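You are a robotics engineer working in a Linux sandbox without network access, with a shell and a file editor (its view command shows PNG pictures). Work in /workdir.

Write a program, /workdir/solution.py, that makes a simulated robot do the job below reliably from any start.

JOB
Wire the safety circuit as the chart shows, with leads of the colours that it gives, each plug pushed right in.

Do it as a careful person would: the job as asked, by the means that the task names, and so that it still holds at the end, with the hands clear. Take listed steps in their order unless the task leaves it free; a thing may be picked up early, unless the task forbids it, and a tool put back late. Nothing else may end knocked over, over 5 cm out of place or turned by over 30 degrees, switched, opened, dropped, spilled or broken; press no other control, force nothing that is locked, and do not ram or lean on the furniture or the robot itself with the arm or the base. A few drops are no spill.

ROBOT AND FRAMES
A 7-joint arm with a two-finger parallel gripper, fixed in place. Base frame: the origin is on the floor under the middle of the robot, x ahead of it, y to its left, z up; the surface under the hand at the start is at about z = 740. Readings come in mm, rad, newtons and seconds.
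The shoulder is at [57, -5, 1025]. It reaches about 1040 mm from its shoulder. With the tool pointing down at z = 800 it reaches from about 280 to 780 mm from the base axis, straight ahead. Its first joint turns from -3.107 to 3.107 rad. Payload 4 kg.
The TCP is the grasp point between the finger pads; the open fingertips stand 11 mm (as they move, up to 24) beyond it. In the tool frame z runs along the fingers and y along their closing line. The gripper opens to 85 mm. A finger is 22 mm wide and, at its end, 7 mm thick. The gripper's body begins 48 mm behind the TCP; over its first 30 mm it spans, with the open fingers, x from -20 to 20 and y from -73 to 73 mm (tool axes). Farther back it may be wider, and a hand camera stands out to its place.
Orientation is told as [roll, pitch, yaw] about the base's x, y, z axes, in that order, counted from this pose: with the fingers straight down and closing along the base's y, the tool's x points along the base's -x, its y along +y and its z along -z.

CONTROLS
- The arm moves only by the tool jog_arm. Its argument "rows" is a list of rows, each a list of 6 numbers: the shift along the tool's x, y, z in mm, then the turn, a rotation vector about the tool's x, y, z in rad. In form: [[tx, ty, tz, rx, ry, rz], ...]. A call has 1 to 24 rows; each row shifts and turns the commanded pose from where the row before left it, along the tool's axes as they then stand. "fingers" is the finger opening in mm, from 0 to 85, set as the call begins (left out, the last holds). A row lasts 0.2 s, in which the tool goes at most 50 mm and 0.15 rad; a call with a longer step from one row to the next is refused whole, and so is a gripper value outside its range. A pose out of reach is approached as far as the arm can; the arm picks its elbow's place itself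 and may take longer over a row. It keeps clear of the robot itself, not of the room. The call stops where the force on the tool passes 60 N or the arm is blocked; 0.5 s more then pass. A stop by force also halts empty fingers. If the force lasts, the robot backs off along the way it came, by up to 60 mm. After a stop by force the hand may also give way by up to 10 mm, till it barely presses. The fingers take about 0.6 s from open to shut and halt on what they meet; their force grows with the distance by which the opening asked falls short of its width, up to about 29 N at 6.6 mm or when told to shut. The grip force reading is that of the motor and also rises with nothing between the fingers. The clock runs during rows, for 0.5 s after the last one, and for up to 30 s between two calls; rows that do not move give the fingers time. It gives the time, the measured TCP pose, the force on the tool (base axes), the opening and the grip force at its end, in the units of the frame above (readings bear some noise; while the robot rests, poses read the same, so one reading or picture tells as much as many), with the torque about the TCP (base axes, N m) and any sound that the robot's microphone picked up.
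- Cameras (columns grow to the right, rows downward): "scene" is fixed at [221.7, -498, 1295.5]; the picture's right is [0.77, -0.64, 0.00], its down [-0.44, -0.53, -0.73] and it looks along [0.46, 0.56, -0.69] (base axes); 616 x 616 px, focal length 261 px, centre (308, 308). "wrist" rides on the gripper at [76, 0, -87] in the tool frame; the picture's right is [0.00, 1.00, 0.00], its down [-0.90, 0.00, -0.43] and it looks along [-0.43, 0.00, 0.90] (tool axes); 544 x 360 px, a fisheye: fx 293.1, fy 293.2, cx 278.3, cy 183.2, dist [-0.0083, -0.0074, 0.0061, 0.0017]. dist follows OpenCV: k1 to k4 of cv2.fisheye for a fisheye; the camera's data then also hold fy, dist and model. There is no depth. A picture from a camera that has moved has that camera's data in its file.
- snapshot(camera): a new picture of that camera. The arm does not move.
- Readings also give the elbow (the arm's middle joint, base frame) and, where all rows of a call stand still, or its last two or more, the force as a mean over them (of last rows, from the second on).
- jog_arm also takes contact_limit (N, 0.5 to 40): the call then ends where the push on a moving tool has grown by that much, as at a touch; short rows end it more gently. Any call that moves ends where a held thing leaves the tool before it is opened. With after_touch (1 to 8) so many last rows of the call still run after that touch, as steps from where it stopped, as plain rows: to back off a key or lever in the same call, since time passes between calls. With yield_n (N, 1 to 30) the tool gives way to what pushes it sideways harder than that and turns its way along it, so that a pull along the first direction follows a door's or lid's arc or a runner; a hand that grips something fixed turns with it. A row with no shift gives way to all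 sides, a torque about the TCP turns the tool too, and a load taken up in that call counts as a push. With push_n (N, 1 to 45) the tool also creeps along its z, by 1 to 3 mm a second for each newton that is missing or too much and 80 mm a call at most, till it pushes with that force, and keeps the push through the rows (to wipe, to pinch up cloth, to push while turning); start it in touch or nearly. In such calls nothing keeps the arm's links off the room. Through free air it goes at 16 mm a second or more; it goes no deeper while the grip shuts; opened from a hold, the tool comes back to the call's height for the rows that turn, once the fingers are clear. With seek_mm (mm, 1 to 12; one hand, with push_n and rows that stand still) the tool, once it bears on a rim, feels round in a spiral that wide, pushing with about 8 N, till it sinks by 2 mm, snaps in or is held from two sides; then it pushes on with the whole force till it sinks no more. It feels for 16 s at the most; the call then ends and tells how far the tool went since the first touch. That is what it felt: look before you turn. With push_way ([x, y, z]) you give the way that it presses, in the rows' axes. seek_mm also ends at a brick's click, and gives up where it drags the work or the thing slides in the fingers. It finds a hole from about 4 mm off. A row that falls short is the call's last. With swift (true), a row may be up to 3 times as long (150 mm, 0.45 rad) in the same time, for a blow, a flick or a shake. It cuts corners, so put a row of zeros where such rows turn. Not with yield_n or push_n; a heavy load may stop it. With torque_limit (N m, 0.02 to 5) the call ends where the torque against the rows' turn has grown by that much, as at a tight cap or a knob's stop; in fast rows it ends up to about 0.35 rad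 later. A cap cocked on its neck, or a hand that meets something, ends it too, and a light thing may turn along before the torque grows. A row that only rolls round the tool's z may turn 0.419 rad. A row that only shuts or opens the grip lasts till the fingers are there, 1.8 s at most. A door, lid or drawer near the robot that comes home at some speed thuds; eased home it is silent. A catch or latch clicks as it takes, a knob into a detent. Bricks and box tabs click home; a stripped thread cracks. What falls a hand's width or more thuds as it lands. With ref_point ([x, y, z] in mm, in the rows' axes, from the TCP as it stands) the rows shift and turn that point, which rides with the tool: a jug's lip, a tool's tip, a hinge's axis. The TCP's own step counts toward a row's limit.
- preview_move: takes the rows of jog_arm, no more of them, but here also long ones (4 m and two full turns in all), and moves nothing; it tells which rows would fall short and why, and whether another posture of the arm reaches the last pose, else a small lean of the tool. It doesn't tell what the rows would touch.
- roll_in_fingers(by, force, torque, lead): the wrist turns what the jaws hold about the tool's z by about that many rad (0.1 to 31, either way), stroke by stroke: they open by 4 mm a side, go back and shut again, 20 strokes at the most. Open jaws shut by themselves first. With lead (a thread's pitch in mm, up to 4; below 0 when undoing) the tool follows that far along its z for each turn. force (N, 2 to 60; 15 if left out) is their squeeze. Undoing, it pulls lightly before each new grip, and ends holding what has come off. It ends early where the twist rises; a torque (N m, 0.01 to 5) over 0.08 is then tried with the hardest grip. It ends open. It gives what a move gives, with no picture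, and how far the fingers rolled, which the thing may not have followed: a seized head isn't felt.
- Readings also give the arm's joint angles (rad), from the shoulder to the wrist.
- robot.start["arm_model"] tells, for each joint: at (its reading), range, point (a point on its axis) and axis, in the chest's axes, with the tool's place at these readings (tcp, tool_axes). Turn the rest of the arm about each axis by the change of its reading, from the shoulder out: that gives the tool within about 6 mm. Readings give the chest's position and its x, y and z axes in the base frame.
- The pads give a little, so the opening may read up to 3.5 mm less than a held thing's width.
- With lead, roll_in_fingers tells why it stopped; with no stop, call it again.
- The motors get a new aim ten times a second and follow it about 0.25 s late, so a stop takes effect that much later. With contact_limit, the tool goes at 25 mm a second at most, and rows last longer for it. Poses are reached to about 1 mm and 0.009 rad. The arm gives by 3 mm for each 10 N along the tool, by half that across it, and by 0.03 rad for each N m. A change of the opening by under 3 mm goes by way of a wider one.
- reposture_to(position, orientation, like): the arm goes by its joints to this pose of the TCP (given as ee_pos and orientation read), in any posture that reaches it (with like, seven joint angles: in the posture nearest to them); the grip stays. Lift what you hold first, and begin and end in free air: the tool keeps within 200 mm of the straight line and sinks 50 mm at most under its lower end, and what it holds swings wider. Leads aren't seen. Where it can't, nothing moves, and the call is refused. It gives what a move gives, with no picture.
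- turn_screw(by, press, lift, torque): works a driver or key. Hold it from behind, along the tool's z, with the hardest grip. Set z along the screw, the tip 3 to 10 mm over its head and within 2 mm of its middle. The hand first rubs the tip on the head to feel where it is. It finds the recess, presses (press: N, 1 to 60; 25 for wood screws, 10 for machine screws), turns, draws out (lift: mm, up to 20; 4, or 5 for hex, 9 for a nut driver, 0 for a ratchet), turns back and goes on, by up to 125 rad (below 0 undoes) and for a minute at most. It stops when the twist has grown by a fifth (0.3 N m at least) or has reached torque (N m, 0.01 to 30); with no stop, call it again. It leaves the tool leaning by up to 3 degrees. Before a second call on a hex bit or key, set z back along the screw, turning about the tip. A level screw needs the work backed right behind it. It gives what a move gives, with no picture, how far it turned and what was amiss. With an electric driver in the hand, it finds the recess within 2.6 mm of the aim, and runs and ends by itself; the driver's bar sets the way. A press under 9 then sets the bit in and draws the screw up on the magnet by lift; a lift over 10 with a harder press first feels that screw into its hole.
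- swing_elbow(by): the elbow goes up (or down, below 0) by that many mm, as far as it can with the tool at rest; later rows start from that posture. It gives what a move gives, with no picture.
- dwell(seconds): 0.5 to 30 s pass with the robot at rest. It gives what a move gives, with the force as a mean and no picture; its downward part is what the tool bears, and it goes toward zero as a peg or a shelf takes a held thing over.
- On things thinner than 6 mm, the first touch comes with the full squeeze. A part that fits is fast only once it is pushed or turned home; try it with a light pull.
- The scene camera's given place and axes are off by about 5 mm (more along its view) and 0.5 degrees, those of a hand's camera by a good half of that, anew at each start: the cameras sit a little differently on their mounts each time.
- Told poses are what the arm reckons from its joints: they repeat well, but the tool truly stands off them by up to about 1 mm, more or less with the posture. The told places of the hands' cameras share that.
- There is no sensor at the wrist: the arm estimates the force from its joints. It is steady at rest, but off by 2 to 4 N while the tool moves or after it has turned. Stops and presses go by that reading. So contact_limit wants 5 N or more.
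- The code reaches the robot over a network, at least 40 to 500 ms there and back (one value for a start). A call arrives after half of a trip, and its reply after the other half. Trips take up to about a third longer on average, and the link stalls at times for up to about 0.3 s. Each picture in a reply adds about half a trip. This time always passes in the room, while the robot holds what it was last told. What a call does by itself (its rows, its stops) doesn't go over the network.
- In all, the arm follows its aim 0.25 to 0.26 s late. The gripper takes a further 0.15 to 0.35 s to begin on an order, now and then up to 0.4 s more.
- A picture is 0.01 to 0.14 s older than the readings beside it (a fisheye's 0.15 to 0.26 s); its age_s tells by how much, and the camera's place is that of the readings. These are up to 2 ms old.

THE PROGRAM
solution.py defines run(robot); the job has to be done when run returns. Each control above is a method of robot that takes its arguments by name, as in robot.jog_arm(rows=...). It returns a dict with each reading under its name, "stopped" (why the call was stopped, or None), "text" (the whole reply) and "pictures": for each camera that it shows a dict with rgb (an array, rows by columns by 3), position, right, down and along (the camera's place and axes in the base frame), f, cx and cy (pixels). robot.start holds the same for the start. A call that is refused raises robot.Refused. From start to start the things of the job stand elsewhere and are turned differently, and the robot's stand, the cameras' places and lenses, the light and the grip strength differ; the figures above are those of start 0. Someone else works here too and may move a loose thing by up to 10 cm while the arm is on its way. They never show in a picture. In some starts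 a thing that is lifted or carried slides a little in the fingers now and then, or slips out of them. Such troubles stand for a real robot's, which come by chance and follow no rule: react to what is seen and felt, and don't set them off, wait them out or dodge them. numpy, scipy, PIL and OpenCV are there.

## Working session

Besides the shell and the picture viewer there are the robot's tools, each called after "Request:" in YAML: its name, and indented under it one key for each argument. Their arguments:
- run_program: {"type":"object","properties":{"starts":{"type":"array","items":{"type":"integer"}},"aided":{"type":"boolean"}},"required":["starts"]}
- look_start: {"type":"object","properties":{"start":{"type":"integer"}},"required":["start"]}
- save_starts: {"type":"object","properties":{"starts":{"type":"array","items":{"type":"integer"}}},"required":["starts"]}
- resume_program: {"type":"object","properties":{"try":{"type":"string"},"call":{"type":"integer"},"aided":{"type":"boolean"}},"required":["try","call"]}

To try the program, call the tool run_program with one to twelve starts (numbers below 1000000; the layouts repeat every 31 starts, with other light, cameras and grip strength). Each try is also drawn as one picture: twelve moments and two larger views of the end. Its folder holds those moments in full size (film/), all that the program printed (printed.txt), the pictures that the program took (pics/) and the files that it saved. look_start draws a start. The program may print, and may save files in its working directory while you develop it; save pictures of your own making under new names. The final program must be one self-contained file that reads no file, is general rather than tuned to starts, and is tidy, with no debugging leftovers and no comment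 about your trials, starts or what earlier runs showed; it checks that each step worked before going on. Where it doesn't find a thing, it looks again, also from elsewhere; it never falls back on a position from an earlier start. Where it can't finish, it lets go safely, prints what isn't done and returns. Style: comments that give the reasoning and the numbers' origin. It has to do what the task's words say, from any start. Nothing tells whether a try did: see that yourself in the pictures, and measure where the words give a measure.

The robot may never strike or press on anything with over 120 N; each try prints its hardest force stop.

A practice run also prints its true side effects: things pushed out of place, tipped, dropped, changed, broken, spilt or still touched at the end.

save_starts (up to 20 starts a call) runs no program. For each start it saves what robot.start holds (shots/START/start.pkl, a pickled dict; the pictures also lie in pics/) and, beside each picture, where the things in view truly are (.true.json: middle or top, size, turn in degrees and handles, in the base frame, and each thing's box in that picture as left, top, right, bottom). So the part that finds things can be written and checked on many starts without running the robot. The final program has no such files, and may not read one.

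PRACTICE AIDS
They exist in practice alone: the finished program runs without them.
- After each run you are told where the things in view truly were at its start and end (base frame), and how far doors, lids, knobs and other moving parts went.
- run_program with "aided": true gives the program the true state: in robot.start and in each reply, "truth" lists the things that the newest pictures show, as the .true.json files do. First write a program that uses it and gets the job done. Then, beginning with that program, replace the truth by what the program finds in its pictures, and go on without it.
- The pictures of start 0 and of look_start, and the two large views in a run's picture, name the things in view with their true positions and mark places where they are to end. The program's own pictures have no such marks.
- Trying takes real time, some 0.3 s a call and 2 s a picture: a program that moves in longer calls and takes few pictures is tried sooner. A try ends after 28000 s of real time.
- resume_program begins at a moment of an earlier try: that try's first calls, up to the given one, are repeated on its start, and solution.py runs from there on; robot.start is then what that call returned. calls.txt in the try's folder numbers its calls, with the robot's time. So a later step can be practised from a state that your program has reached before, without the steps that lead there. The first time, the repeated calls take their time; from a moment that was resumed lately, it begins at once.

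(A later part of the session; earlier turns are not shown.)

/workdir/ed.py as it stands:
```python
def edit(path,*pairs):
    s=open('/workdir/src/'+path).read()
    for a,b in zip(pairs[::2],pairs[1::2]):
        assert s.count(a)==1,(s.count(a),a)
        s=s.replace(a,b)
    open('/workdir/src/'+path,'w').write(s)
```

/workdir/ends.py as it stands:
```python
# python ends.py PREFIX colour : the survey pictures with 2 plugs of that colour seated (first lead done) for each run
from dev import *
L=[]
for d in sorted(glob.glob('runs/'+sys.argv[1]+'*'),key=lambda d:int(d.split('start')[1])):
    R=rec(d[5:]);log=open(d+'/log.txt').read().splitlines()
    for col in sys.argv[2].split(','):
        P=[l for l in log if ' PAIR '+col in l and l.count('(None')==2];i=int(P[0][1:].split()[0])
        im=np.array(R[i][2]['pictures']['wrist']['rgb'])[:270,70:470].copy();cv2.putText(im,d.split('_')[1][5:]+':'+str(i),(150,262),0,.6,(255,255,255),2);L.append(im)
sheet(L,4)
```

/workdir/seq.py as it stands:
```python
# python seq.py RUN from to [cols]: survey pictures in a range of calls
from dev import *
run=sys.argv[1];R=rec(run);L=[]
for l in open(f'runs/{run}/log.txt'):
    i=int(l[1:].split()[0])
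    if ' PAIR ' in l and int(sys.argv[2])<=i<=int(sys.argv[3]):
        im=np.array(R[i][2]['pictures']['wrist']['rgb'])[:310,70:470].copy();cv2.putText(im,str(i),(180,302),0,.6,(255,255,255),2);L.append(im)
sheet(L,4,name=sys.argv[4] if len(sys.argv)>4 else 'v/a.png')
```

Request:
run_program:
  starts: [37,38,39,42,43,44,45,46,3109,31003]
  aided: false

```text
start 37: the program ran to its end; ended at 892 s after 465 calls; force stops 0; side effects: none; picture: runs/010_start37/film.png
truly, at the start (base frame, mm): red lead middle [437.0, 475.0, 743.0]; red plug middle [551.0, 475.0, 746.0], turned -100.0 degrees; red plug middle [544.0, 436.0, 746.0], turned -100.0 degrees; red lead middle [470.0, 365.0, 743.0]; red plug middle [584.0, 359.0, 746.0], turned -103.0 degrees; red plug middle [574.0, 320.0, 746.0], turned -103.0 degrees; yellow lead middle [457.0, 239.0, 744.0]; yellow plug middle [569.0, 276.0, 746.0], turned -80.0 degrees; yellow plug middle [568.0, 234.0, 746.0], turned -83.0 degrees; yellow lead middle [471.0, 192.0, 744.0]; yellow plug middle [580.0, 160.0, 746.0], turned -113.0 degrees; yellow plug middle [566.0, 128.0, 746.0], turned -114.0 degrees; blue lead middle [445.0, 40.0, 743.0]; blue plug middle [559.0, 37.0, 746.0], turned -101.0 degrees; blue plug middle [552.0, -2.0, 746.0], turned -101.0 degrees; blue lead middle [418.0, -73.0, 743.0]
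truly, at the end (base frame, mm): red lead middle [528.0, 304.0, 759.0]; red plug middle [630.0, 389.0, 774.0], turned -90.0 degrees; red plug middle [630.0, 219.0, 774.0], turned -90.0 degrees; red lead middle [532.0, 252.0, 763.0]; red plug middle [630.0, 355.0, 774.0], turned -89.0 degrees; red plug middle [630.0, 151.0, 774.0], turned -90.0 degrees; yellow lead middle [523.0, 237.0, 756.0]; yellow plug middle [630.0, 302.0, 774.0], turned -90.0 degrees; yellow plug middle [630.0, 185.0, 774.0], turned -90.0 degrees; yellow lead middle [550.0, 179.0, 762.0]; yellow plug middle [630.0, 84.0, 774.0], turned -90.0 degrees; yellow plug middle [630.0, 268.0, 774.0], turned 90.0 degrees; blue lead middle [529.0, 26.0, 762.0]; blue plug middle [630.0, 117.0, 774.0], turned -90.0 degrees; blue plug middle [630.0, -68.0, 774.0], turned -90.0 degrees; blue lead middle [522.0, -43.0, 758.0]
All wires are made, and each plug was seen to be right in.

start 38: the program ran to its end; ended at 747 s after 427 calls; force stops 0; side effects: none; picture: runs/010_start38/film.png
truly, at the start (base frame, mm): red lead middle [469.0, 470.0, 743.0]; red plug middle [580.0, 444.0, 746.0], turned -113.0 degrees; red plug middle [564.0, 407.0, 746.0], turned -113.0 degrees; red lead middle [438.0, 364.0, 743.0]; red plug middle [552.0, 351.0, 746.0], turned -107.0 degrees; red plug middle [540.0, 313.0, 746.0], turned -107.0 degrees; yellow lead middle [398.0, 208.0, 743.0]; yellow plug middle [510.0, 232.0, 746.0], turned -88.0 degrees; yellow plug middle [511.0, 192.0, 746.0], turned -88.0 degrees; yellow lead middle [478.0, 47.0, 743.0]; yellow plug middle [590.0, 71.0, 746.0], turned -89.0 degrees; yellow plug middle [591.0, 31.0, 746.0], turned -89.0 degrees; blue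 lead middle [428.0, -23.0, 743.0]; blue plug middle [541.0, -2.0, 746.0], turned -90.0 degrees; blue plug middle [541.0, -42.0, 746.0], turned -90.0 degrees; blue lead middle [416.0, -84.0, 743.0]
truly, at the end (base frame, mm): red lead middle [527.0, 253.0, 761.0]; red plug middle [630.0, 339.0, 774.0], turned -90.0 degrees; red plug middle [630.0, 169.0, 774.0], turned -90.0 degrees; red lead middle [532.0, 202.0, 763.0]; red plug middle [630.0, 305.0, 774.0], turned -90.0 degrees; red plug middle [630.0, 101.0, 774.0], turned -90.0 degrees; yellow lead middle [522.0, 191.0, 757.0]; yellow plug middle [630.0, 252.0, 774.0], turned -90.0 degrees; yellow plug middle [630.0, 135.0, 774.0], turned -90.0 degrees; yellow lead middle [530.0, 127.0, 759.0]; yellow plug middle [630.0, 218.0, 774.0], turned -90.0 degrees; yellow plug middle [630.0, 33.0, 774.0], turned -90.0 degrees; blue lead middle [529.0, -25.0, 762.0]; blue plug middle [630.0, 67.0, 774.0], turned -90.0 degrees; blue plug middle [630.0, -118.0, 774.0], turned -90.0 degrees; blue lead middle [522.0, -92.0, 757.0]
All wires are made, and each plug was seen to be right in.

start 39: the program ran to its end; ended at 714 s after 428 calls; force stops 0; side effects: none; picture: runs/010_start39/film.png
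truly, at the start (base frame, mm): red lead middle [404.0, 497.0, 743.0]; red plug middle [514.0, 466.0, 746.0], turned -116.0 degrees; red plug middle [496.0, 430.0, 746.0], turned -116.0 degrees; red lead middle [432.0, 352.0, 743.0]; red plug middle [544.0, 378.0, 746.0], turned -87.0 degrees; red plug middle [545.0, 338.0, 746.0], turned -87.0 degrees; yellow lead middle [420.0, 267.0, 743.0]; yellow plug middle [530.0, 300.0, 746.0], turned -84.0 degrees; yellow plug middle [534.0, 260.0, 746.0], turned -84.0 degrees; yellow lead middle [380.0, 100.0, 743.0]; yellow plug middle [486.0, 143.0, 746.0], turned -78.0 degrees; yellow plug middle [494.0, 104.0, 746.0], turned -78.0 degrees; blue lead middle [382.0, 34.0, 743.0]; blue plug middle [496.0, 38.0, 746.0], turned -98.0 degrees; blue plug middle [491.0, -2.0, 746.0], turned -98.0 degrees; blue lead middle [398.0, -37.0, 743.0]
truly, at the end (base frame, mm): red lead middle [477.0, 302.0, 762.0]; red plug middle [580.0, 389.0, 774.0], turned -90.0 degrees; red plug middle [580.0, 219.0, 774.0], turned -90.0 degrees; red lead middle [482.0, 252.0, 762.0]; red plug middle [580.0, 355.0, 774.0], turned -90.0 degrees; red plug middle [580.0, 151.0, 774.0], turned -90.0 degrees; yellow lead middle [472.0, 243.0, 758.0]; yellow plug middle [580.0, 302.0, 774.0], turned -90.0 degrees; yellow plug middle [580.0, 185.0, 774.0], turned -90.0 degrees; yellow lead middle [479.0, 177.0, 762.0]; yellow plug middle [580.0, 268.0, 774.0], turned -90.0 degrees; yellow plug middle [580.0, 83.0, 774.0], turned -90.0 degrees; blue lead middle [478.0, 23.0, 763.0]; blue plug middle [580.0, 117.0, 774.0], turned -90.0 degrees; blue plug middle [580.0, -68.0, 774.0], turned -90.0 degrees; blue lead middle [472.0, -43.0, 758.0]
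All wires are made, and each plug was seen to be right in.

start 42: the program ran to its end; ended at 767 s after 435 calls; force stops 0; side effects: none; picture: runs/010_start42/film.png
truly, at the start (base frame, mm): red lead middle [554.0, 371.0, 743.0]; red plug middle [655.0, 318.0, 746.0], turned -128.0 degrees; red plug middle [631.0, 286.0, 746.0], turned -128.0 degrees; red lead middle [523.0, 212.0, 743.0]; red plug middle [637.0, 219.0, 746.0], turned -97.0 degrees; red plug middle [632.0, 179.0, 746.0], turned -97.0 degrees; yellow lead middle [477.0, 119.0, 743.0]; yellow plug middle [589.0, 139.0, 746.0], turned -90.0 degrees; yellow plug middle [589.0, 99.0, 746.0], turned -90.0 degrees; yellow lead middle [474.0, -74.0, 743.0]; yellow plug middle [575.0, -19.0, 746.0], turned -73.0 degrees; yellow plug middle [588.0, -57.0, 747.0], turned -74.0 degrees; blue lead middle [519.0, -96.0, 744.0]; blue plug middle [637.0, -113.0, 746.0], turned -108.0 degrees; blue plug middle [615.0, -151.0, 746.0], turned -104.0 degrees; blue lead middle [509.0, -215.0, 743.0]
truly, at the end (base frame, mm): red lead middle [578.0, 153.0, 760.0]; red plug middle [680.0, 239.0, 774.0], turned -90.0 degrees; red plug middle [680.0, 69.0, 774.0], turned -90.0 degrees; red lead middle [584.0, 103.0, 758.0]; red plug middle [680.0, 205.0, 774.0], turned -90.0 degrees; red plug middle [680.0, 1.0, 774.0], turned -90.0 degrees; yellow lead middle [572.0, 93.0, 758.0]; yellow plug middle [680.0, 152.0, 774.0], turned -90.0 degrees; yellow plug middle [680.0, 35.0, 774.0], turned -90.0 degrees; yellow lead middle [583.0, 21.0, 761.0]; yellow plug middle [680.0, 118.0, 774.0], turned -90.0 degrees; yellow plug middle [680.0, -67.0, 774.0], turned -90.0 degrees;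 blue lead middle [580.0, -127.0, 762.0]; blue plug middle [680.0, -33.0, 774.0], turned -90.0 degrees; blue plug middle [681.0, -218.0, 774.0], turned -90.0 degrees; blue lead middle [573.0, -193.0, 756.0]
With a yellow lead, the plug had to be pulled clear first.
All wires are made, and each plug was seen to be right in.

start 43: the program ran to its end; ended at 835 s after 460 calls; force stops 0; side effects: none; picture: runs/010_start43/film.png
truly, at the start (base frame, mm): red lead middle [422.0, 550.0, 743.0]; red plug middle [536.0, 549.0, 746.0], turned -101.0 degrees; red plug middle [529.0, 509.0, 746.0], turned -101.0 degrees; red lead middle [459.0, 383.0, 743.0]; red plug middle [572.0, 404.0, 746.0], turned -89.0 degrees; red plug middle [572.0, 364.0, 746.0], turned -89.0 degrees; yellow lead middle [430.0, 296.0, 743.0]; yellow plug middle [540.0, 326.0, 746.0], turned -85.0 degrees; yellow plug middle [544.0, 286.0, 746.0], turned -85.0 degrees; yellow lead middle [431.0, 183.0, 743.0]; yellow plug middle [542.0, 213.0, 746.0], turned -86.0 degrees; yellow plug middle [545.0, 173.0, 746.0], turned -86.0 degrees; blue lead middle [428.0, 97.0, 743.0]; blue plug middle [540.0, 125.0, 746.0], turned -86.0 degrees; blue plug middle [543.0, 85.0, 746.0], turned -86.0 degrees; blue lead middle [402.0, -9.0, 743.0]
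truly, at the end (base frame, mm): red lead middle [527.0, 353.0, 760.0]; red plug middle [630.0, 439.0, 774.0], turned -90.0 degrees; red plug middle [630.0, 269.0, 774.0], turned -90.0 degrees; red lead middle [535.0, 304.0, 764.0]; red plug middle [630.0, 405.0, 774.0], turned -90.0 degrees; red plug middle [630.0, 201.0, 774.0], turned -90.0 degrees; yellow lead middle [522.0, 293.0, 757.0]; yellow plug middle [630.0, 352.0, 774.0], turned -90.0 degrees; yellow plug middle [630.0, 235.0, 774.0], turned -90.0 degrees; yellow lead middle [530.0, 227.0, 759.0]; yellow plug middle [630.0, 318.0, 774.0], turned -90.0 degrees; yellow plug middle [630.0, 133.0, 774.0], turned -90.0 degrees; blue lead middle [529.0, 74.0, 761.0]; blue plug middle [630.0, 167.0, 774.0], turned -90.0 degrees; blue plug middle [630.0, -18.0, 774.0], turned -90.0 degrees; blue lead middle [522.0, 9.0, 758.0]
With a red lead, the plug had to be pulled clear first.
All wires are made, and each plug was seen to be right in.

start 44: the program ran to its end; ended at 741 s after 426 calls; force stops 0; side effects: none; picture: runs/010_start44/film.png
truly, at the start (base frame, mm): red lead middle [558.0, 398.0, 743.0]; red plug middle [668.0, 367.0, 746.0], turned -116.0 degrees; red plug middle [651.0, 331.0, 746.0], turned -116.0 degrees; red lead middle [483.0, 213.0, 743.0]; red plug middle [580.0, 273.0, 746.0], turned -69.0 degrees; red plug middle [594.0, 236.0, 746.0], turned -68.0 degrees; yellow lead middle [545.0, 116.0, 743.0]; yellow plug middle [644.0, 173.0, 746.0], turned -70.0 degrees; yellow plug middle [657.0, 136.0, 746.0], turned -70.0 degrees; yellow lead middle [514.0, 25.0, 743.0]; yellow plug middle [626.0, 51.0, 746.0], turned -87.0 degrees; yellow plug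 middle [628.0, 11.0, 746.0], turned -87.0 degrees; blue lead middle [581.0, -56.0, 743.0]; blue plug middle [695.0, -41.0, 746.0], turned -92.0 degrees; blue plug middle [693.0, -81.0, 746.0], turned -92.0 degrees; blue lead middle [539.0, -183.0, 743.0]
truly, at the end (base frame, mm): red lead middle [628.0, 202.0, 761.0]; red plug middle [730.0, 289.0, 774.0], turned -90.0 degrees; red plug middle [730.0, 119.0, 774.0], turned -90.0 degrees; red lead middle [633.0, 153.0, 761.0]; red plug middle [730.0, 255.0, 774.0], turned -90.0 degrees; red plug middle [730.0, 51.0, 774.0], turned -90.0 degrees; yellow lead middle [622.0, 143.0, 757.0]; yellow plug middle [730.0, 202.0, 774.0], turned -90.0 degrees; yellow plug middle [730.0, 85.0, 774.0], turned -90.0 degrees; yellow lead middle [630.0, 77.0, 760.0]; yellow plug middle [730.0, 168.0, 774.0], turned -90.0 degrees; yellow plug middle [730.0, -17.0, 774.0], turned -90.0 degrees; blue lead middle [629.0, -76.0, 762.0]; blue plug middle [730.0, 17.0, 774.0], turned -90.0 degrees; blue plug middle [731.0, -168.0, 774.0], turned -90.0 degrees; blue lead middle [622.0, -142.0, 757.0]
All wires are made, and each plug was seen to be right in.

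start 45: the program ran to its end; ended at 1025 s after 461 calls; force stops 0; side effects: none; picture: runs/010_start45/film.png
truly, at the start (base frame, mm): red lead middle [440.0, 411.0, 743.0]; red plug middle [553.0, 428.0, 746.0], turned -92.0 degrees; red plug middle [552.0, 388.0, 746.0], turned -92.0 degrees; red lead middle [401.0, 349.0, 743.0]; red plug middle [514.0, 330.0, 746.0], turned -110.0 degrees; red plug middle [500.0, 292.0, 746.0], turned -110.0 degrees; yellow lead middle [430.0, 241.0, 743.0]; yellow plug middle [544.0, 242.0, 746.0], turned -100.0 degrees; yellow plug middle [537.0, 203.0, 746.0], turned -100.0 degrees; yellow lead middle [420.0, 38.0, 744.0]; yellow plug middle [532.0, 72.0, 746.0], turned -82.0 degrees; yellow plug middle [531.0, 39.0, 746.0], turned -81.0 degrees; blue lead middle [428.0, -14.0, 744.0]; blue plug middle [541.0, -8.0, 746.0], turned -97.0 degrees; blue plug middle [539.0, -48.0, 746.0], turned -96.0 degrees; blue lead middle [441.0, -120.0, 743.0]
truly, at the end (base frame, mm): red lead middle [527.0, 253.0, 762.0]; red plug middle [630.0, 339.0, 774.0], turned -90.0 degrees; red plug middle [630.0, 169.0, 774.0], turned -90.0 degrees; red lead middle [533.0, 203.0, 762.0]; red plug middle [630.0, 305.0, 774.0], turned -90.0 degrees; red plug middle [630.0, 101.0, 774.0], turned -90.0 degrees; yellow lead middle [522.0, 193.0, 757.0]; yellow plug middle [630.0, 252.0, 774.0], turned -90.0 degrees; yellow plug middle [630.0, 135.0, 774.0], turned -90.0 degrees; yellow lead middle [539.0, 109.0, 769.0]; yellow plug middle [630.0, 218.0, 774.0], turned -89.0 degrees; yellow plug middle [630.0, 33.0, 774.0], turned -90.0 degrees; blue lead middle [548.0, -3.0, 772.0]; blue plug middle [630.0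, -117.0, 774.0], turned -91.0 degrees; blue plug middle [630.0, 67.0, 774.0], turned 90.0 degrees; blue lead middle [522.0, -92.0, 758.0]
With a blue lead, the plug had to be pulled clear first.
All wires are made, and each plug was seen to be right in.

start 46: the program ran to its end; ended at 775 s after 433 calls; force stops 0; side effects: none; picture: runs/010_start46/film.png
truly, at the start (base frame, mm): red lead middle [352.0, 401.0, 743.0]; red plug middle [459.0, 359.0, 746.0], turned -121.0 degrees; red plug middle [438.0, 325.0, 746.0], turned -121.0 degrees; red lead middle [405.0, 282.0, 743.0]; red plug middle [517.0, 305.0, 746.0], turned -89.0 degrees; red plug middle [518.0, 265.0, 746.0], turned -89.0 degrees; yellow lead middle [373.0, 131.0, 743.0]; yellow plug middle [474.0, 184.0, 746.0], turned -73.0 degrees; yellow plug middle [486.0, 146.0, 746.0], turned -73.0 degrees; yellow lead middle [435.0, -6.0, 743.0]; yellow plug middle [548.0, 25.0, 746.0], turned -84.0 degrees; yellow plug middle [546.0, -15.0, 746.0], turned -85.0 degrees; blue lead middle [369.0, -64.0, 743.0]; blue plug middle [479.0, -80.0, 746.0], turned -107.0 degrees; blue plug middle [478.0, -103.0, 746.0], turned -104.0 degrees; blue lead middle [384.0, -148.0, 743.0]
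truly, at the end (base frame, mm): red lead middle [477.0, 203.0, 761.0]; red plug middle [580.0, 289.0, 774.0], turned -90.0 degrees; red plug middle [580.0, 119.0, 774.0], turned -90.0 degrees; red lead middle [482.0, 153.0, 763.0]; red plug middle [580.0, 255.0, 774.0], turned -90.0 degrees; red plug middle [580.0, 51.0, 774.0], turned -90.0 degrees; yellow lead middle [472.0, 141.0, 757.0]; yellow plug middle [580.0, 202.0, 774.0], turned -90.0 degrees; yellow plug middle [580.0, 85.0, 774.0], turned -90.0 degrees; yellow lead middle [480.0, 76.0, 759.0]; yellow plug middle [580.0, 168.0, 774.0], turned -90.0 degrees; yellow plug middle [580.0, -17.0, 774.0], turned -90.0 degrees; blue lead middle [479.0, -74.0, 759.0]; blue plug middle [580.0, 17.0, 774.0], turned -90.0 degrees; blue plug middle [581.0, -168.0, 774.0], turned -90.0 degrees; blue lead middle [472.0, -142.0, 759.0]
All wires are made, and each plug was seen to be right in.

start 3109: the program ran to its end; ended at 815 s after 482 calls; force stops 0; side effects: none; picture: runs/010_start3109/film.png
truly, at the start (base frame, mm): red lead middle [433.0, 404.0, 743.0]; red plug middle [532.0, 460.0, 746.0], turned -71.0 degrees; red plug middle [546.0, 423.0, 746.0], turned -71.0 degrees; red lead middle [453.0, 310.0, 743.0]; red plug middle [555.0, 361.0, 746.0], turned -74.0 degrees; red plug middle [566.0, 322.0, 746.0], turned -74.0 degrees; yellow lead middle [422.0, 229.0, 744.0]; yellow plug middle [536.0, 269.0, 746.0], turned -79.0 degrees; yellow plug middle [526.0, 239.0, 747.0], turned -70.0 degrees; yellow lead middle [467.0, 179.0, 745.0]; yellow plug middle [579.0, 186.0, 746.0], turned -98.0 degrees; yellow plug middle [580.0, 149.0, 746.0], turned -97.0 degrees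; blue lead middle [436.0, 8.0, 744.0]; blue plug middle [531.0, 75.0, 746.0], turned -61.0 degrees; blue plug middle [539.0, 49.0, 746.0], turned -60.0 degrees; blue lead middle [471.0, -40.0, 744.0]
truly, at the end (base frame, mm): red lead middle [527.0, 304.0, 760.0]; red plug middle [630.0, 389.0, 774.0], turned -90.0 degrees; red plug middle [630.0, 219.0, 774.0], turned -90.0 degrees; red lead middle [533.0, 253.0, 762.0]; red plug middle [630.0, 355.0, 774.0], turned -90.0 degrees; red plug middle [630.0, 151.0, 774.0], turned -90.0 degrees; yellow lead middle [523.0, 240.0, 757.0]; yellow plug middle [630.0, 302.0, 774.0], turned -90.0 degrees; yellow plug middle [630.0, 185.0, 774.0], turned -90.0 degrees; yellow lead middle [531.0, 177.0, 764.0]; yellow plug middle [630.0, 268.0, 774.0], turned -90.0 degrees; yellow plug middle [630.0, 83.0, 774.0], turned -90.0 degrees; blue lead middle [529.0, 17.0, 761.0]; blue plug middle [630.0, 117.0, 774.0], turned -89.0 degrees; blue plug middle [630.0, -68.0, 774.0], turned -90.0 degrees; blue lead middle [533.0, -46.0, 761.0]
With a yellow lead, the plug had to be pulled clear first.
All wires are made, and each plug was seen to be right in.

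start 31003: the program ran to its end; ended at 775 s after 417 calls; force stops 0; side effects: none; picture: runs/010_start31003/film.png
truly, at the start (base frame, mm): red lead middle [592.0, 382.0, 743.0]; red plug middle [704.0, 360.0, 746.0], turned -111.0 degrees; red plug middle [689.0, 323.0, 746.0], turned -111.0 degrees; red lead middle [390.0, 183.0, 745.0]; red plug middle [503.0, 212.0, 746.0], turned -82.0 degrees; red plug middle [500.0, 179.0, 746.0], turned -85.0 degrees; yellow lead middle [405.0, 139.0, 743.0]; yellow plug middle [519.0, 121.0, 746.0], turned -109.0 degrees; yellow plug middle [504.0, 85.0, 746.0], turned -104.0 degrees; yellow lead middle [416.0, -1.0, 743.0]; yellow plug middle [529.0, 17.0, 746.0], turned -91.0 degrees; yellow plug middle [528.0, -23.0, 746.0], turned -91.0 degrees; blue lead middle [405.0, -112.0, 743.0]; blue plug middle [511.0, -67.0, 746.0], turned -77.0 degrees; blue plug middle [520.0, -106.0, 746.0], turned -77.0 degrees; blue lead middle [387.0, -233.0, 743.0]
truly, at the end (base frame, mm): red lead middle [527.0, 153.0, 761.0]; red plug middle [630.0, 239.0, 774.0], turned -90.0 degrees; red plug middle [630.0, 69.0, 774.0], turned -90.0 degrees; red lead middle [533.0, 103.0, 763.0]; red plug middle [630.0, 205.0, 774.0], turned -90.0 degrees; red plug middle [630.0, 1.0, 774.0], turned -90.0 degrees; yellow lead middle [522.0, 93.0, 757.0]; yellow plug middle [630.0, 152.0, 774.0], turned -90.0 degrees; yellow plug middle [630.0, 35.0, 774.0], turned -90.0 degrees; yellow lead middle [530.0, 27.0, 759.0]; yellow plug middle [630.0, 118.0, 774.0], turned -90.0 degrees; yellow plug middle [631.0, -67.0, 774.0], turned -90.0 degrees; blue lead middle [529.0, -126.0, 761.0]; blue plug middle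 [630.0, -33.0, 774.0], turned -90.0 degrees; blue plug middle [631.0, -218.0, 774.0], turned -90.0 degrees; blue lead middle [522.0, -192.0, 757.0]
All wires are made, and each plug was seen to be right in.
```

```bash
cd /workdir; cp -r src src_010; python st.py 010 v; python ends.py 010 green; grep -h SEATED runs/010_start37/log.txt | grep "yellow 8"
```

```text
010_start37 moves 17 aside 2 pull 0 probe 17 push 19 snap 16 untw 1 touch 0 minsup 1.00 inhand max 2.0 minsup 0.65 out -0.7..3.5 crowd [1, 1] F 28 891 s real 1386.76
     [18 33] REFUSED reposture_to it found no way there; nothing moved
010_start38 moves 16 aside 1 pull 0 probe 16 push 16 snap 16 untw 0 touch 0 minsup 1.00 inhand max 2.0 minsup 0.68 out -0.3..1.3 crowd [1, 1] F 17 747 s real 1242.14
010_start39 moves 16 aside 1 pull 0 probe 16 push 16 snap 16 untw 1 touch 0 minsup 1.00 inhand max 2.3 minsup 0.80 out -0.3..1.2 crowd [] F 18 714 s real 1154.08
010_start42 moves 17 aside 0 pull 1 probe 16 push 16 snap 16 untw 1 touch 1 minsup 1.00 inhand max 1.9 minsup 0.78 out -1.6..0.6 crowd [28, 4, 1, 11] F 21 767 s real 1248.49
     [18 30] REFUSED reposture_to it found no way there; nothing moved
     [165 296] SETBACK the plug had to be pulled clear first
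     [179 315] [-1.9, 0.7, 5.2] g 22.0 j7 -0.09  stopped in row 3: the force on the tool changed by as much as was asked; the commanded pose now lies on the row's li
010_start43 moves 17 aside 1 pull 1 probe 16 push 16 snap 16 untw 0 touch 0 minsup 0.94 inhand max 2.0 minsup 0.80 out -0.3..1.2 crowd [7, 39] F 18 835 s real 1395.12
     [370 672] SETBACK the plug had to be pulled clear first
010_start44 moves 16 aside 1 pull 0 probe 16 push 16 snap 16 untw 0 touch 0 minsup 1.00 inhand max 2.0 minsup 0.83 out -0.5..1.0 crowd [9] F 20 741 s real 1254.77
010_start45 moves 17 aside 1 pull 1 probe 17 push 16 snap 16 untw 0 touch 0 minsup 0.83 inhand max 2.5 minsup 0.72 out -0.5..1.3 crowd [4, 101, 3] F 20 1024 s real 1567.94
     [345 770] SETBACK the plug had to be pulled clear first
010_start46 moves 16 aside 1 pull 0 probe 16 push 16 snap 16 untw 2 touch 1 minsup 1.00 inhand max 2.0 minsup 0.66 out -0.4..1.2 crowd [9, 5] F 17 775 s real 1234.64
     [18 31] REFUSED reposture_to it found no way there; nothing moved
     [239 437] [-1.2, -0.7, 2.8] g 20.9 j7 0.35  stopped in row 4: the force on the tool changed by as much as was asked; the commanded pose now lies on the row's li
010_start3109 moves 17 aside 2 pull 1 probe 18 push 16 snap 16 untw 0 touch 1 minsup 0.89 inhand max 3.8 minsup 0.74 out -0.4..1.1 crowd [8, 9, 1, 129, 16, 8] F 19 815 s real 1445.5
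     [211 354] [0.1, -0.3, 1.1] g 22.2 j7 -0.99  stopped in row 4: the force on the tool changed by as much as was asked; the commanded pose now lies on the row's li
     [395 668] SETBACK the plug had to be pulled clear first
010_start31003 moves 16 aside 0 pull 0 probe 16 push 16 snap 16 untw 1 touch 0 minsup 1.00 inhand max 1.7 minsup 0.68 out -0.5..1.2 crowd [] F 17 775 s real 1274.83
     [18 31] REFUSED reposture_to it found no way there; nothing moved
[137 268] SEATED yellow 8 [-3.5, 0.37, 0.44] [(3.5, 1.0), (3.6, 1.0), (4.7, 1.0), (7.1, 0.72)]
[154 298] SEATED yellow 8 [0.35, 0.26, 0.52] [(-0.3, 1.0), (0.9, 1.0), (2.6, 0.83), (6.6, 0.56)]
[457 879] SEATED yellow 8 [-0.83, 0.18, 0.64] [(-0.4, 0.94), (0.8, 1.0), (2.8, 0.81), (6.6, 0.56)]
```

View /workdir/v/a.png

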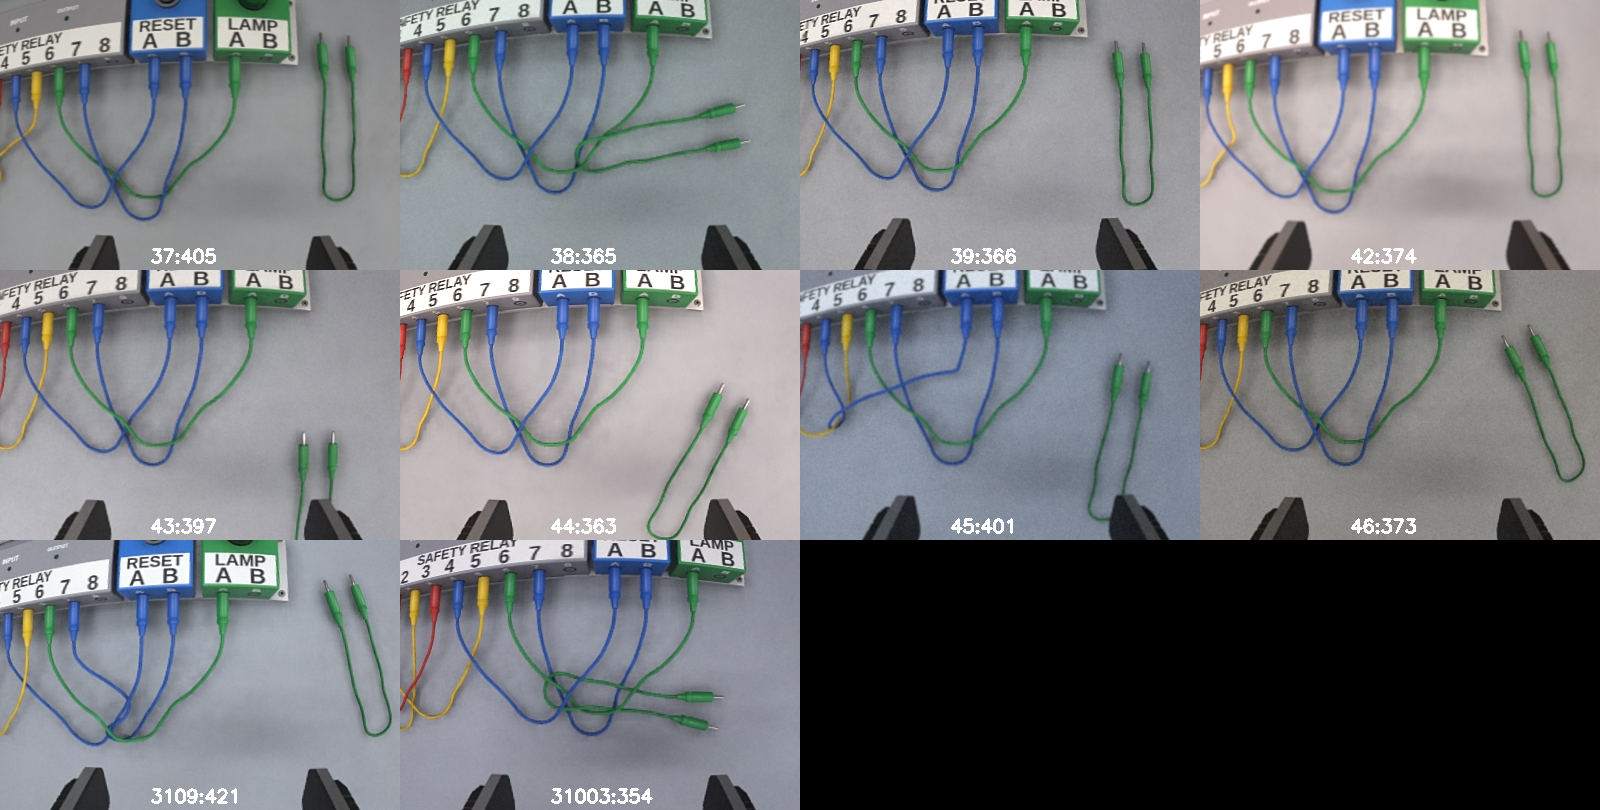

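```bash
cd /workdir && ls && cat mk.sh && wc -l src/*.py && cat src/p1_base.py src/p2_arm.py
```

```text
__pycache__
ba0.py
base.py
cal.pkl
cal7.pkl
cam.py
dev.py
ed.py
ends.py
m1.py
m2.py
mk.sh
pics
runs
seq.py
shots
show.py
solution.py
src
src_008
src_009
src_010
st.py
start0
t1.py
t2.py
t3.py
t4.py
v
x0.npy
#!/bin/bash
# ./mk.sh [final] ; EXTRA=file appends a test run()
if [ "$1" = final ]; then cat src/p*.py | grep -v '^\s*dbg(' > solution.py; else cat src/p*.py $EXTRA src/hook.py > solution.py; fi
python -m py_compile solution.py && wc -l solution.py
   27 src/hook.py
  179 src/p1_base.py
  118 src/p2_arm.py
  188 src/p3_board.py
  382 src/p4_leads.py
  142 src/p5_grasp.py
  527 src/p6_job.py
 1563 total
"""Wire the safety circuit: read the chart, then plug the leads in one by one.

All lengths are in mm and all angles in rad, in the robot's base frame.
"""
import contextlib
import itertools
from collections import Counter
from dataclasses import dataclass

import cv2
import numpy as np
from scipy import ndimage
from scipy.optimize import least_squares
from scipy.spatial import cKDTree
from scipy.spatial.transform import Rotation

# The shapes below were measured in calibrated pictures of the wrist camera.

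# The board: its sockets from left to right, and how far left of its middle each one is.
SOCKET_NAMES = ["STOP A", "STOP B", "GATE A", "GATE B", *"12345678",
                "RESET A", "RESET B", "LAMP A", "LAMP B"]
SOCKET_LEFT = np.array([289, 255, 202, 168, 119, 85, 51, 17,
                        -17, -51, -85, -119, -168, -202, -255, -289], float)
SOCKET_HEIGHT = 34.0        # over the table
MODULE_HEIGHT = 60.0
BOARD_HALF_WIDTH = 332.0    # of its base plate
MODULE_LEFT = {"yellow": 272, "red": 185, "blue": -185, "green": -272}

# A plug, along its axis from where the cable enters: boot, barrel, pin.
BARREL_START, BARREL_END, PIN_END = 10.0, 43.0, 59.0
BARREL_MIDDLE = (BARREL_START + BARREL_END) / 2
PLUG_RADIUS = 6.5
CABLE_RADIUS = 2.0
CABLE_LENGTH = 337.0
CABLE_STEP = 5.0            # between the points of a traced cable

# Hue (degrees) and saturation of the leads, once the table is balanced to grey.
COLOURS = {"red": (3, 0.68), "yellow": (44, 0.73), "blue": (219, 0.64), "green": (133, 0.54)}

# The arm, from its arm_model, and the gripper.
WRIST_TO_TCP = 310.0
WRIST_NEAREST = 258.0       # to the shoulder; at 243 the elbow is at its limit
WRIST_FARTHEST = 712.0      # at 735 the elbow is straight
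FINGER_TIP = 24.1           # beyond the TCP when nearly shut, found by touching the table
FINGER_HALF_WIDTH = 11.0
FINGER_THICKNESS = 7.0
OPEN = 85
LOOK_DOWN = 0.44            # the lean at which the camera looks straight down

TABLE = 740.0               # roughly, as the task gives it; it is measured along with the board
UP = np.array([0.0, 0.0, 1.0])


class Setback(Exception):
    """A step did not work, but may after a fresh look."""


class GiveUp(Exception):
    """The job cannot go on."""


def unit(v):
    return v / np.maximum(np.linalg.norm(v, axis=-1, keepdims=True), 1e-9)


def wrap(angle):
    return (angle + np.pi) % (2 * np.pi) - np.pi


def heading(yaw, climb=0.0):
    return np.array([np.cos(yaw) * np.cos(climb), np.sin(yaw) * np.cos(climb), np.sin(climb)])


def bearing(direction):
    return np.arctan2(direction[1], direction[0])


def hand_axes(yaw, lean, roll=0.0):
    """The tool's axes as columns, with the camera on the side that yaw points to.

    With lean the fingers point ahead of straight down; roll turns them about that level heading.
    """
    return Rotation.from_euler("yxz", [-lean, roll, yaw]).as_matrix() @ np.diag([1.0, -1.0, -1.0])


def nearest_rotation(matrix):
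    u, _, vt = np.linalg.svd(matrix)
    return u @ vt


def sample(image, uv, outside=0.0):
    """Bilinear samples of a one-channel image at (column, row) places."""
    return ndimage.map_coordinates(image, [uv[..., 1], uv[..., 0]], order=1, cval=outside)


def peak_offset(before, peak, after):
    """Where the parabola through three neighbouring samples has its top."""
    return (before - after) / (2 * min(before - 2 * peak + after, -1e-9))


# ---------------------------------------------------------------- pictures

class Shot:
    """A picture of the wrist camera with its fisheye model."""

    def __init__(self, data, camera, tool, mount_error):
        self.rgb = np.asarray(data["rgb"], np.float32)
        self.value = self.rgb.max(axis=2)
        self.tool = tool
        self.focal = np.array([data["f"], data.get("fy", data["f"])])
        self.centre = np.array([data["cx"], data["cy"]])
        self.distortion = np.array([*data["dist"][::-1], 1.0])
        self.told_origin, self.told_axes = camera
        self.correct(mount_error)
        self.cover = self._colour_cover()
        self.coloured = sum(self.cover.values())
        # The gripper is black and has no fine parts.
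        dark = (self.value < 0.42 * np.median(self.value)) & (self.coloured < 0.5)
        self.hidden = ndimage.binary_dilation(ndimage.binary_opening(dark, iterations=4),
                                              iterations=8).astype(np.float32)

    def correct(self, mount_error):
        """Apply the camera's shift and turn on its mount (six numbers, in its own axes)."""
        self.origin = self.told_origin + mount_error[:3] @ self.told_axes
        self.axes = Rotation.from_rotvec(mount_error[3:]).as_matrix() @ self.told_axes

    def _colour_cover(self):
        """For each lead colour, the share of each pixel that has this colour."""
        grey = (self.value - self.rgb.min(axis=2) < 0.25 * self.value) & (self.value > 70)
        cast = np.median(unit(self.rgb[grey]), axis=0) if grey.any() else np.ones(3)
        balanced = (self.rgb * cast.mean() / cast).astype(np.float32)
        hue, saturation, value = cv2.split(cv2.cvtColor(balanced, cv2.COLOR_RGB2HSV))
        # Near black, saturation is only grain.
        saturation *= np.minimum(value / 45, 1)
        cover = {}
        for name, (own_hue, own_saturation) in COLOURS.items():
            near = np.clip((24 - np.abs((hue - own_hue + 180) % 360 - 180)) / 8, 0, 1)
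            cover[name] = near * np.clip((saturation - 0.08) / (own_saturation - 0.14), 0, 1)
        return cover

    def project(self, points):
        q = (np.asarray(points, float) - self.origin) @ self.axes.T
        radius = np.maximum(np.hypot(q[..., 0], q[..., 1]), 1e-9)
        angle = np.arctan2(radius, q[..., 2])
        bent = angle * np.polyval(self.distortion, angle ** 2)
        return q[..., :2] * (bent / radius)[..., None] * self.focal + self.centre

    def rays(self, pixels):
        m = (np.asarray(pixels, float) - self.centre) / self.focal
        angle = bent = np.linalg.norm(m, axis=-1, keepdims=True)
        for _ in range(5):
            angle = bent / np.polyval(self.distortion, angle ** 2)
        return np.concatenate([unit(m) * np.sin(angle), np.cos(angle)], axis=-1) @ self.axes

    def on_level(self, pixels, z):
        rays = self.rays(pixels)
        return self.origin + rays * (z - self.origin[2]) / rays[..., 2:]

    def shows(self, points, margin=4):
        uv = self.project(points)
        size = np.array(self.value.shape[::-1])
        return np.all((uv > margin) & (uv < size - 1 - margin), axis=-1)

    def shows_plainly(self, points):
        return self.shows(points).all() and not sample(self.hidden, self.project(points)).any()

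    def flatten(self, images, points, outside=0.0):
        """Resample images of this shot on a grid of points in space."""
        uv = self.project(points).astype(np.float32)
        return [cv2.remap(image, uv[..., 0], uv[..., 1], cv2.INTER_LINEAR, borderValue=outside)
                for image in images]


def grid(origin, row_axis, rows, column_axis, columns):
    """Points of a plane: origin + rows[i] * row_axis + columns[j] * column_axis."""
    return (origin + np.asarray(rows)[:, None, None] * row_axis
            + np.asarray(columns)[None, :, None] * column_axis)


# ---------------------------------------------------------------- the arm

class Arm:
    """Moves to poses in the base frame and takes pictures."""

    def __init__(self, robot):
        self.robot = robot
        self.shoulder = (np.array(robot.start["chest position"], float)
                         + robot.start["arm_model"]["point"][1])
        self._note(robot.start)
        self._aim = self.position, self.axes
        self.camera = (robot.start["pictures"]["wrist"]["position"] - self.position) @ self.axes
        self.mount_error = np.zeros(6)
        self._mounts = []
        self.heard = ""

    def _note(self, reply):
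        self.position = np.array(reply["ee_pos"], float)
        self.axes = Rotation.from_euler("xyz", reply["orientation"]).as_matrix() * [-1, 1, -1]
        self.force = np.array(reply["ft_force"], float)
        self.gap = float(reply["finger_gap"])
        self.joints = np.array(reply["joint angles"], float)

    def _rows(self, poses, step):
        """Rows through the poses; the last ones are shorter, so that the arm ends at rest."""
        rows = []
        position, axes = self._aim
        for index, (goal, goal_axes) in enumerate(poses):
            shift, turn = goal - position, Rotation.from_matrix(axes.T @ goal_axes).as_rotvec()
            need = max(np.linalg.norm(shift) / step, np.linalg.norm(turn) / 0.14, 0.01)
            shares = [1.0] * int(np.ceil(need))
            if index == len(poses) - 1 and np.linalg.norm(shift) / len(shares) > 10:
                shares += [0.5, 0.15]
            for share in np.array(shares) / sum(shares):
                rows.append([*(share * shift @ axes).tolist(), *(share * turn).tolist()])
                axes = axes @ Rotation.from_rotvec(share * turn).as_matrix()
            position = goal
        return rows

    def follow(self, poses, step=45, wait=0, pressing=False, **options):
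        """Go through (position, axes) poses. Returns False if the call was stopped.

        Rows count from the commanded pose. In free air that is taken to be the measured one,
        which keeps errors from adding up; when pressing, it lies beyond it.
        """
        rows = self._rows(poses, step) + [[0.0] * 6] * wait
        for first in range(0, len(rows), 24):
            reply = self.robot.jog_arm(rows=rows[first:first + 24], **options)
            self._note(reply)
            self.heard += "".join(line for line in reply["text"].splitlines() if "heard" in line)
            if reply["stopped"]:
                self._aim = self.position, self.axes
                return False
        self._aim = poses[-1]
        if not pressing and np.linalg.norm(self.force) < 4:
            self._aim = self.position, self.axes
        return True

    def move(self, position, axes=None, **options):
        return self.follow([(position, self._aim[1] if axes is None else axes)], **options)

    def settle(self, position, axes, **options):
        """Move in free air, and correct what friction in the joints has left over."""
        for _ in range(3):
            if not self.move(position, axes, wait=1, **options):
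                raise Setback("the hand was stopped on its way")
            if np.abs(self.position - position).max() < 0.6:
                break
        if np.linalg.norm(self.position - position) > 3:
            raise Setback("the hand did not get there")

    def set_fingers(self, gap):
        self.follow([self._aim], wait=1, pressing=True, fingers=gap)

    @property
    def twisted(self):
        """Whether the elbow has drifted far aside or the wrist has flipped, which costs reach."""
        return np.abs(self.joints[[2, 4]]).max() > 1.2 or self.joints[5] < 0

    def untwist(self, position, axes):
        """Go to about this pose in free air, with the elbow up and the wrist bent down."""
        orientation = Rotation.from_matrix(axes * [-1, 1, -1]).as_euler("xyz")
        for shift in ((0, 0, 0), (50, 0, 0), (0, 80, 0), (0, -80, 0)):
            with contextlib.suppress(self.robot.Refused):
                self._note(self.robot.reposture_to(position=(position + shift).tolist(),
                                                   orientation=orientation.tolist(),
                                                   like=[0, 0.3, 0, 1.7, 0, 1.1, 0]))
                self._aim = self.position, self.axes
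                return

    def look(self):
        data = self.robot.snapshot(camera="wrist")["pictures"]["wrist"]
        camera_axes = nearest_rotation([data["right"], data["down"], data["along"]])
        # The camera's axes are told more finely than the tool's, so the tool's are taken from
        # them, by way of the mean turn between the two.
        self._mounts.append(camera_axes @ self.axes)
        axes = camera_axes.T @ nearest_rotation(np.sum(self._mounts, axis=0))
        camera = self.position + axes @ self.camera, camera_axes
        return Shot(data, camera, (self.position, axes), self.mount_error)

    def to_wrist(self, position, axes):
        """The line from the shoulder to the wrist, with the tool at this pose."""
        return position - WRIST_TO_TCP * axes[:, 2] - self.shoulder

    def spare_reach(self, position, axes):
        distance = np.linalg.norm(self.to_wrist(position, axes))
        return min(WRIST_FARTHEST - distance, distance - WRIST_NEAREST)

    def within_reach(self, position, axes):
        """The nearest place at this height that the arm reaches with ease."""
        while np.linalg.norm(self.to_wrist(position, axes)) > WRIST_FARTHEST - 15:
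            position = position - 5 * unit(self.to_wrist(position, axes) * [1, 1, 0])
        # Room to the side counts for less, as the next move may pass in front of the shoulder.
        while np.linalg.norm(self.to_wrist(position, axes) * [1, 0.5, 1]) < WRIST_NEAREST + 20:
            position = position + [5, 0, 0]
        return position
```

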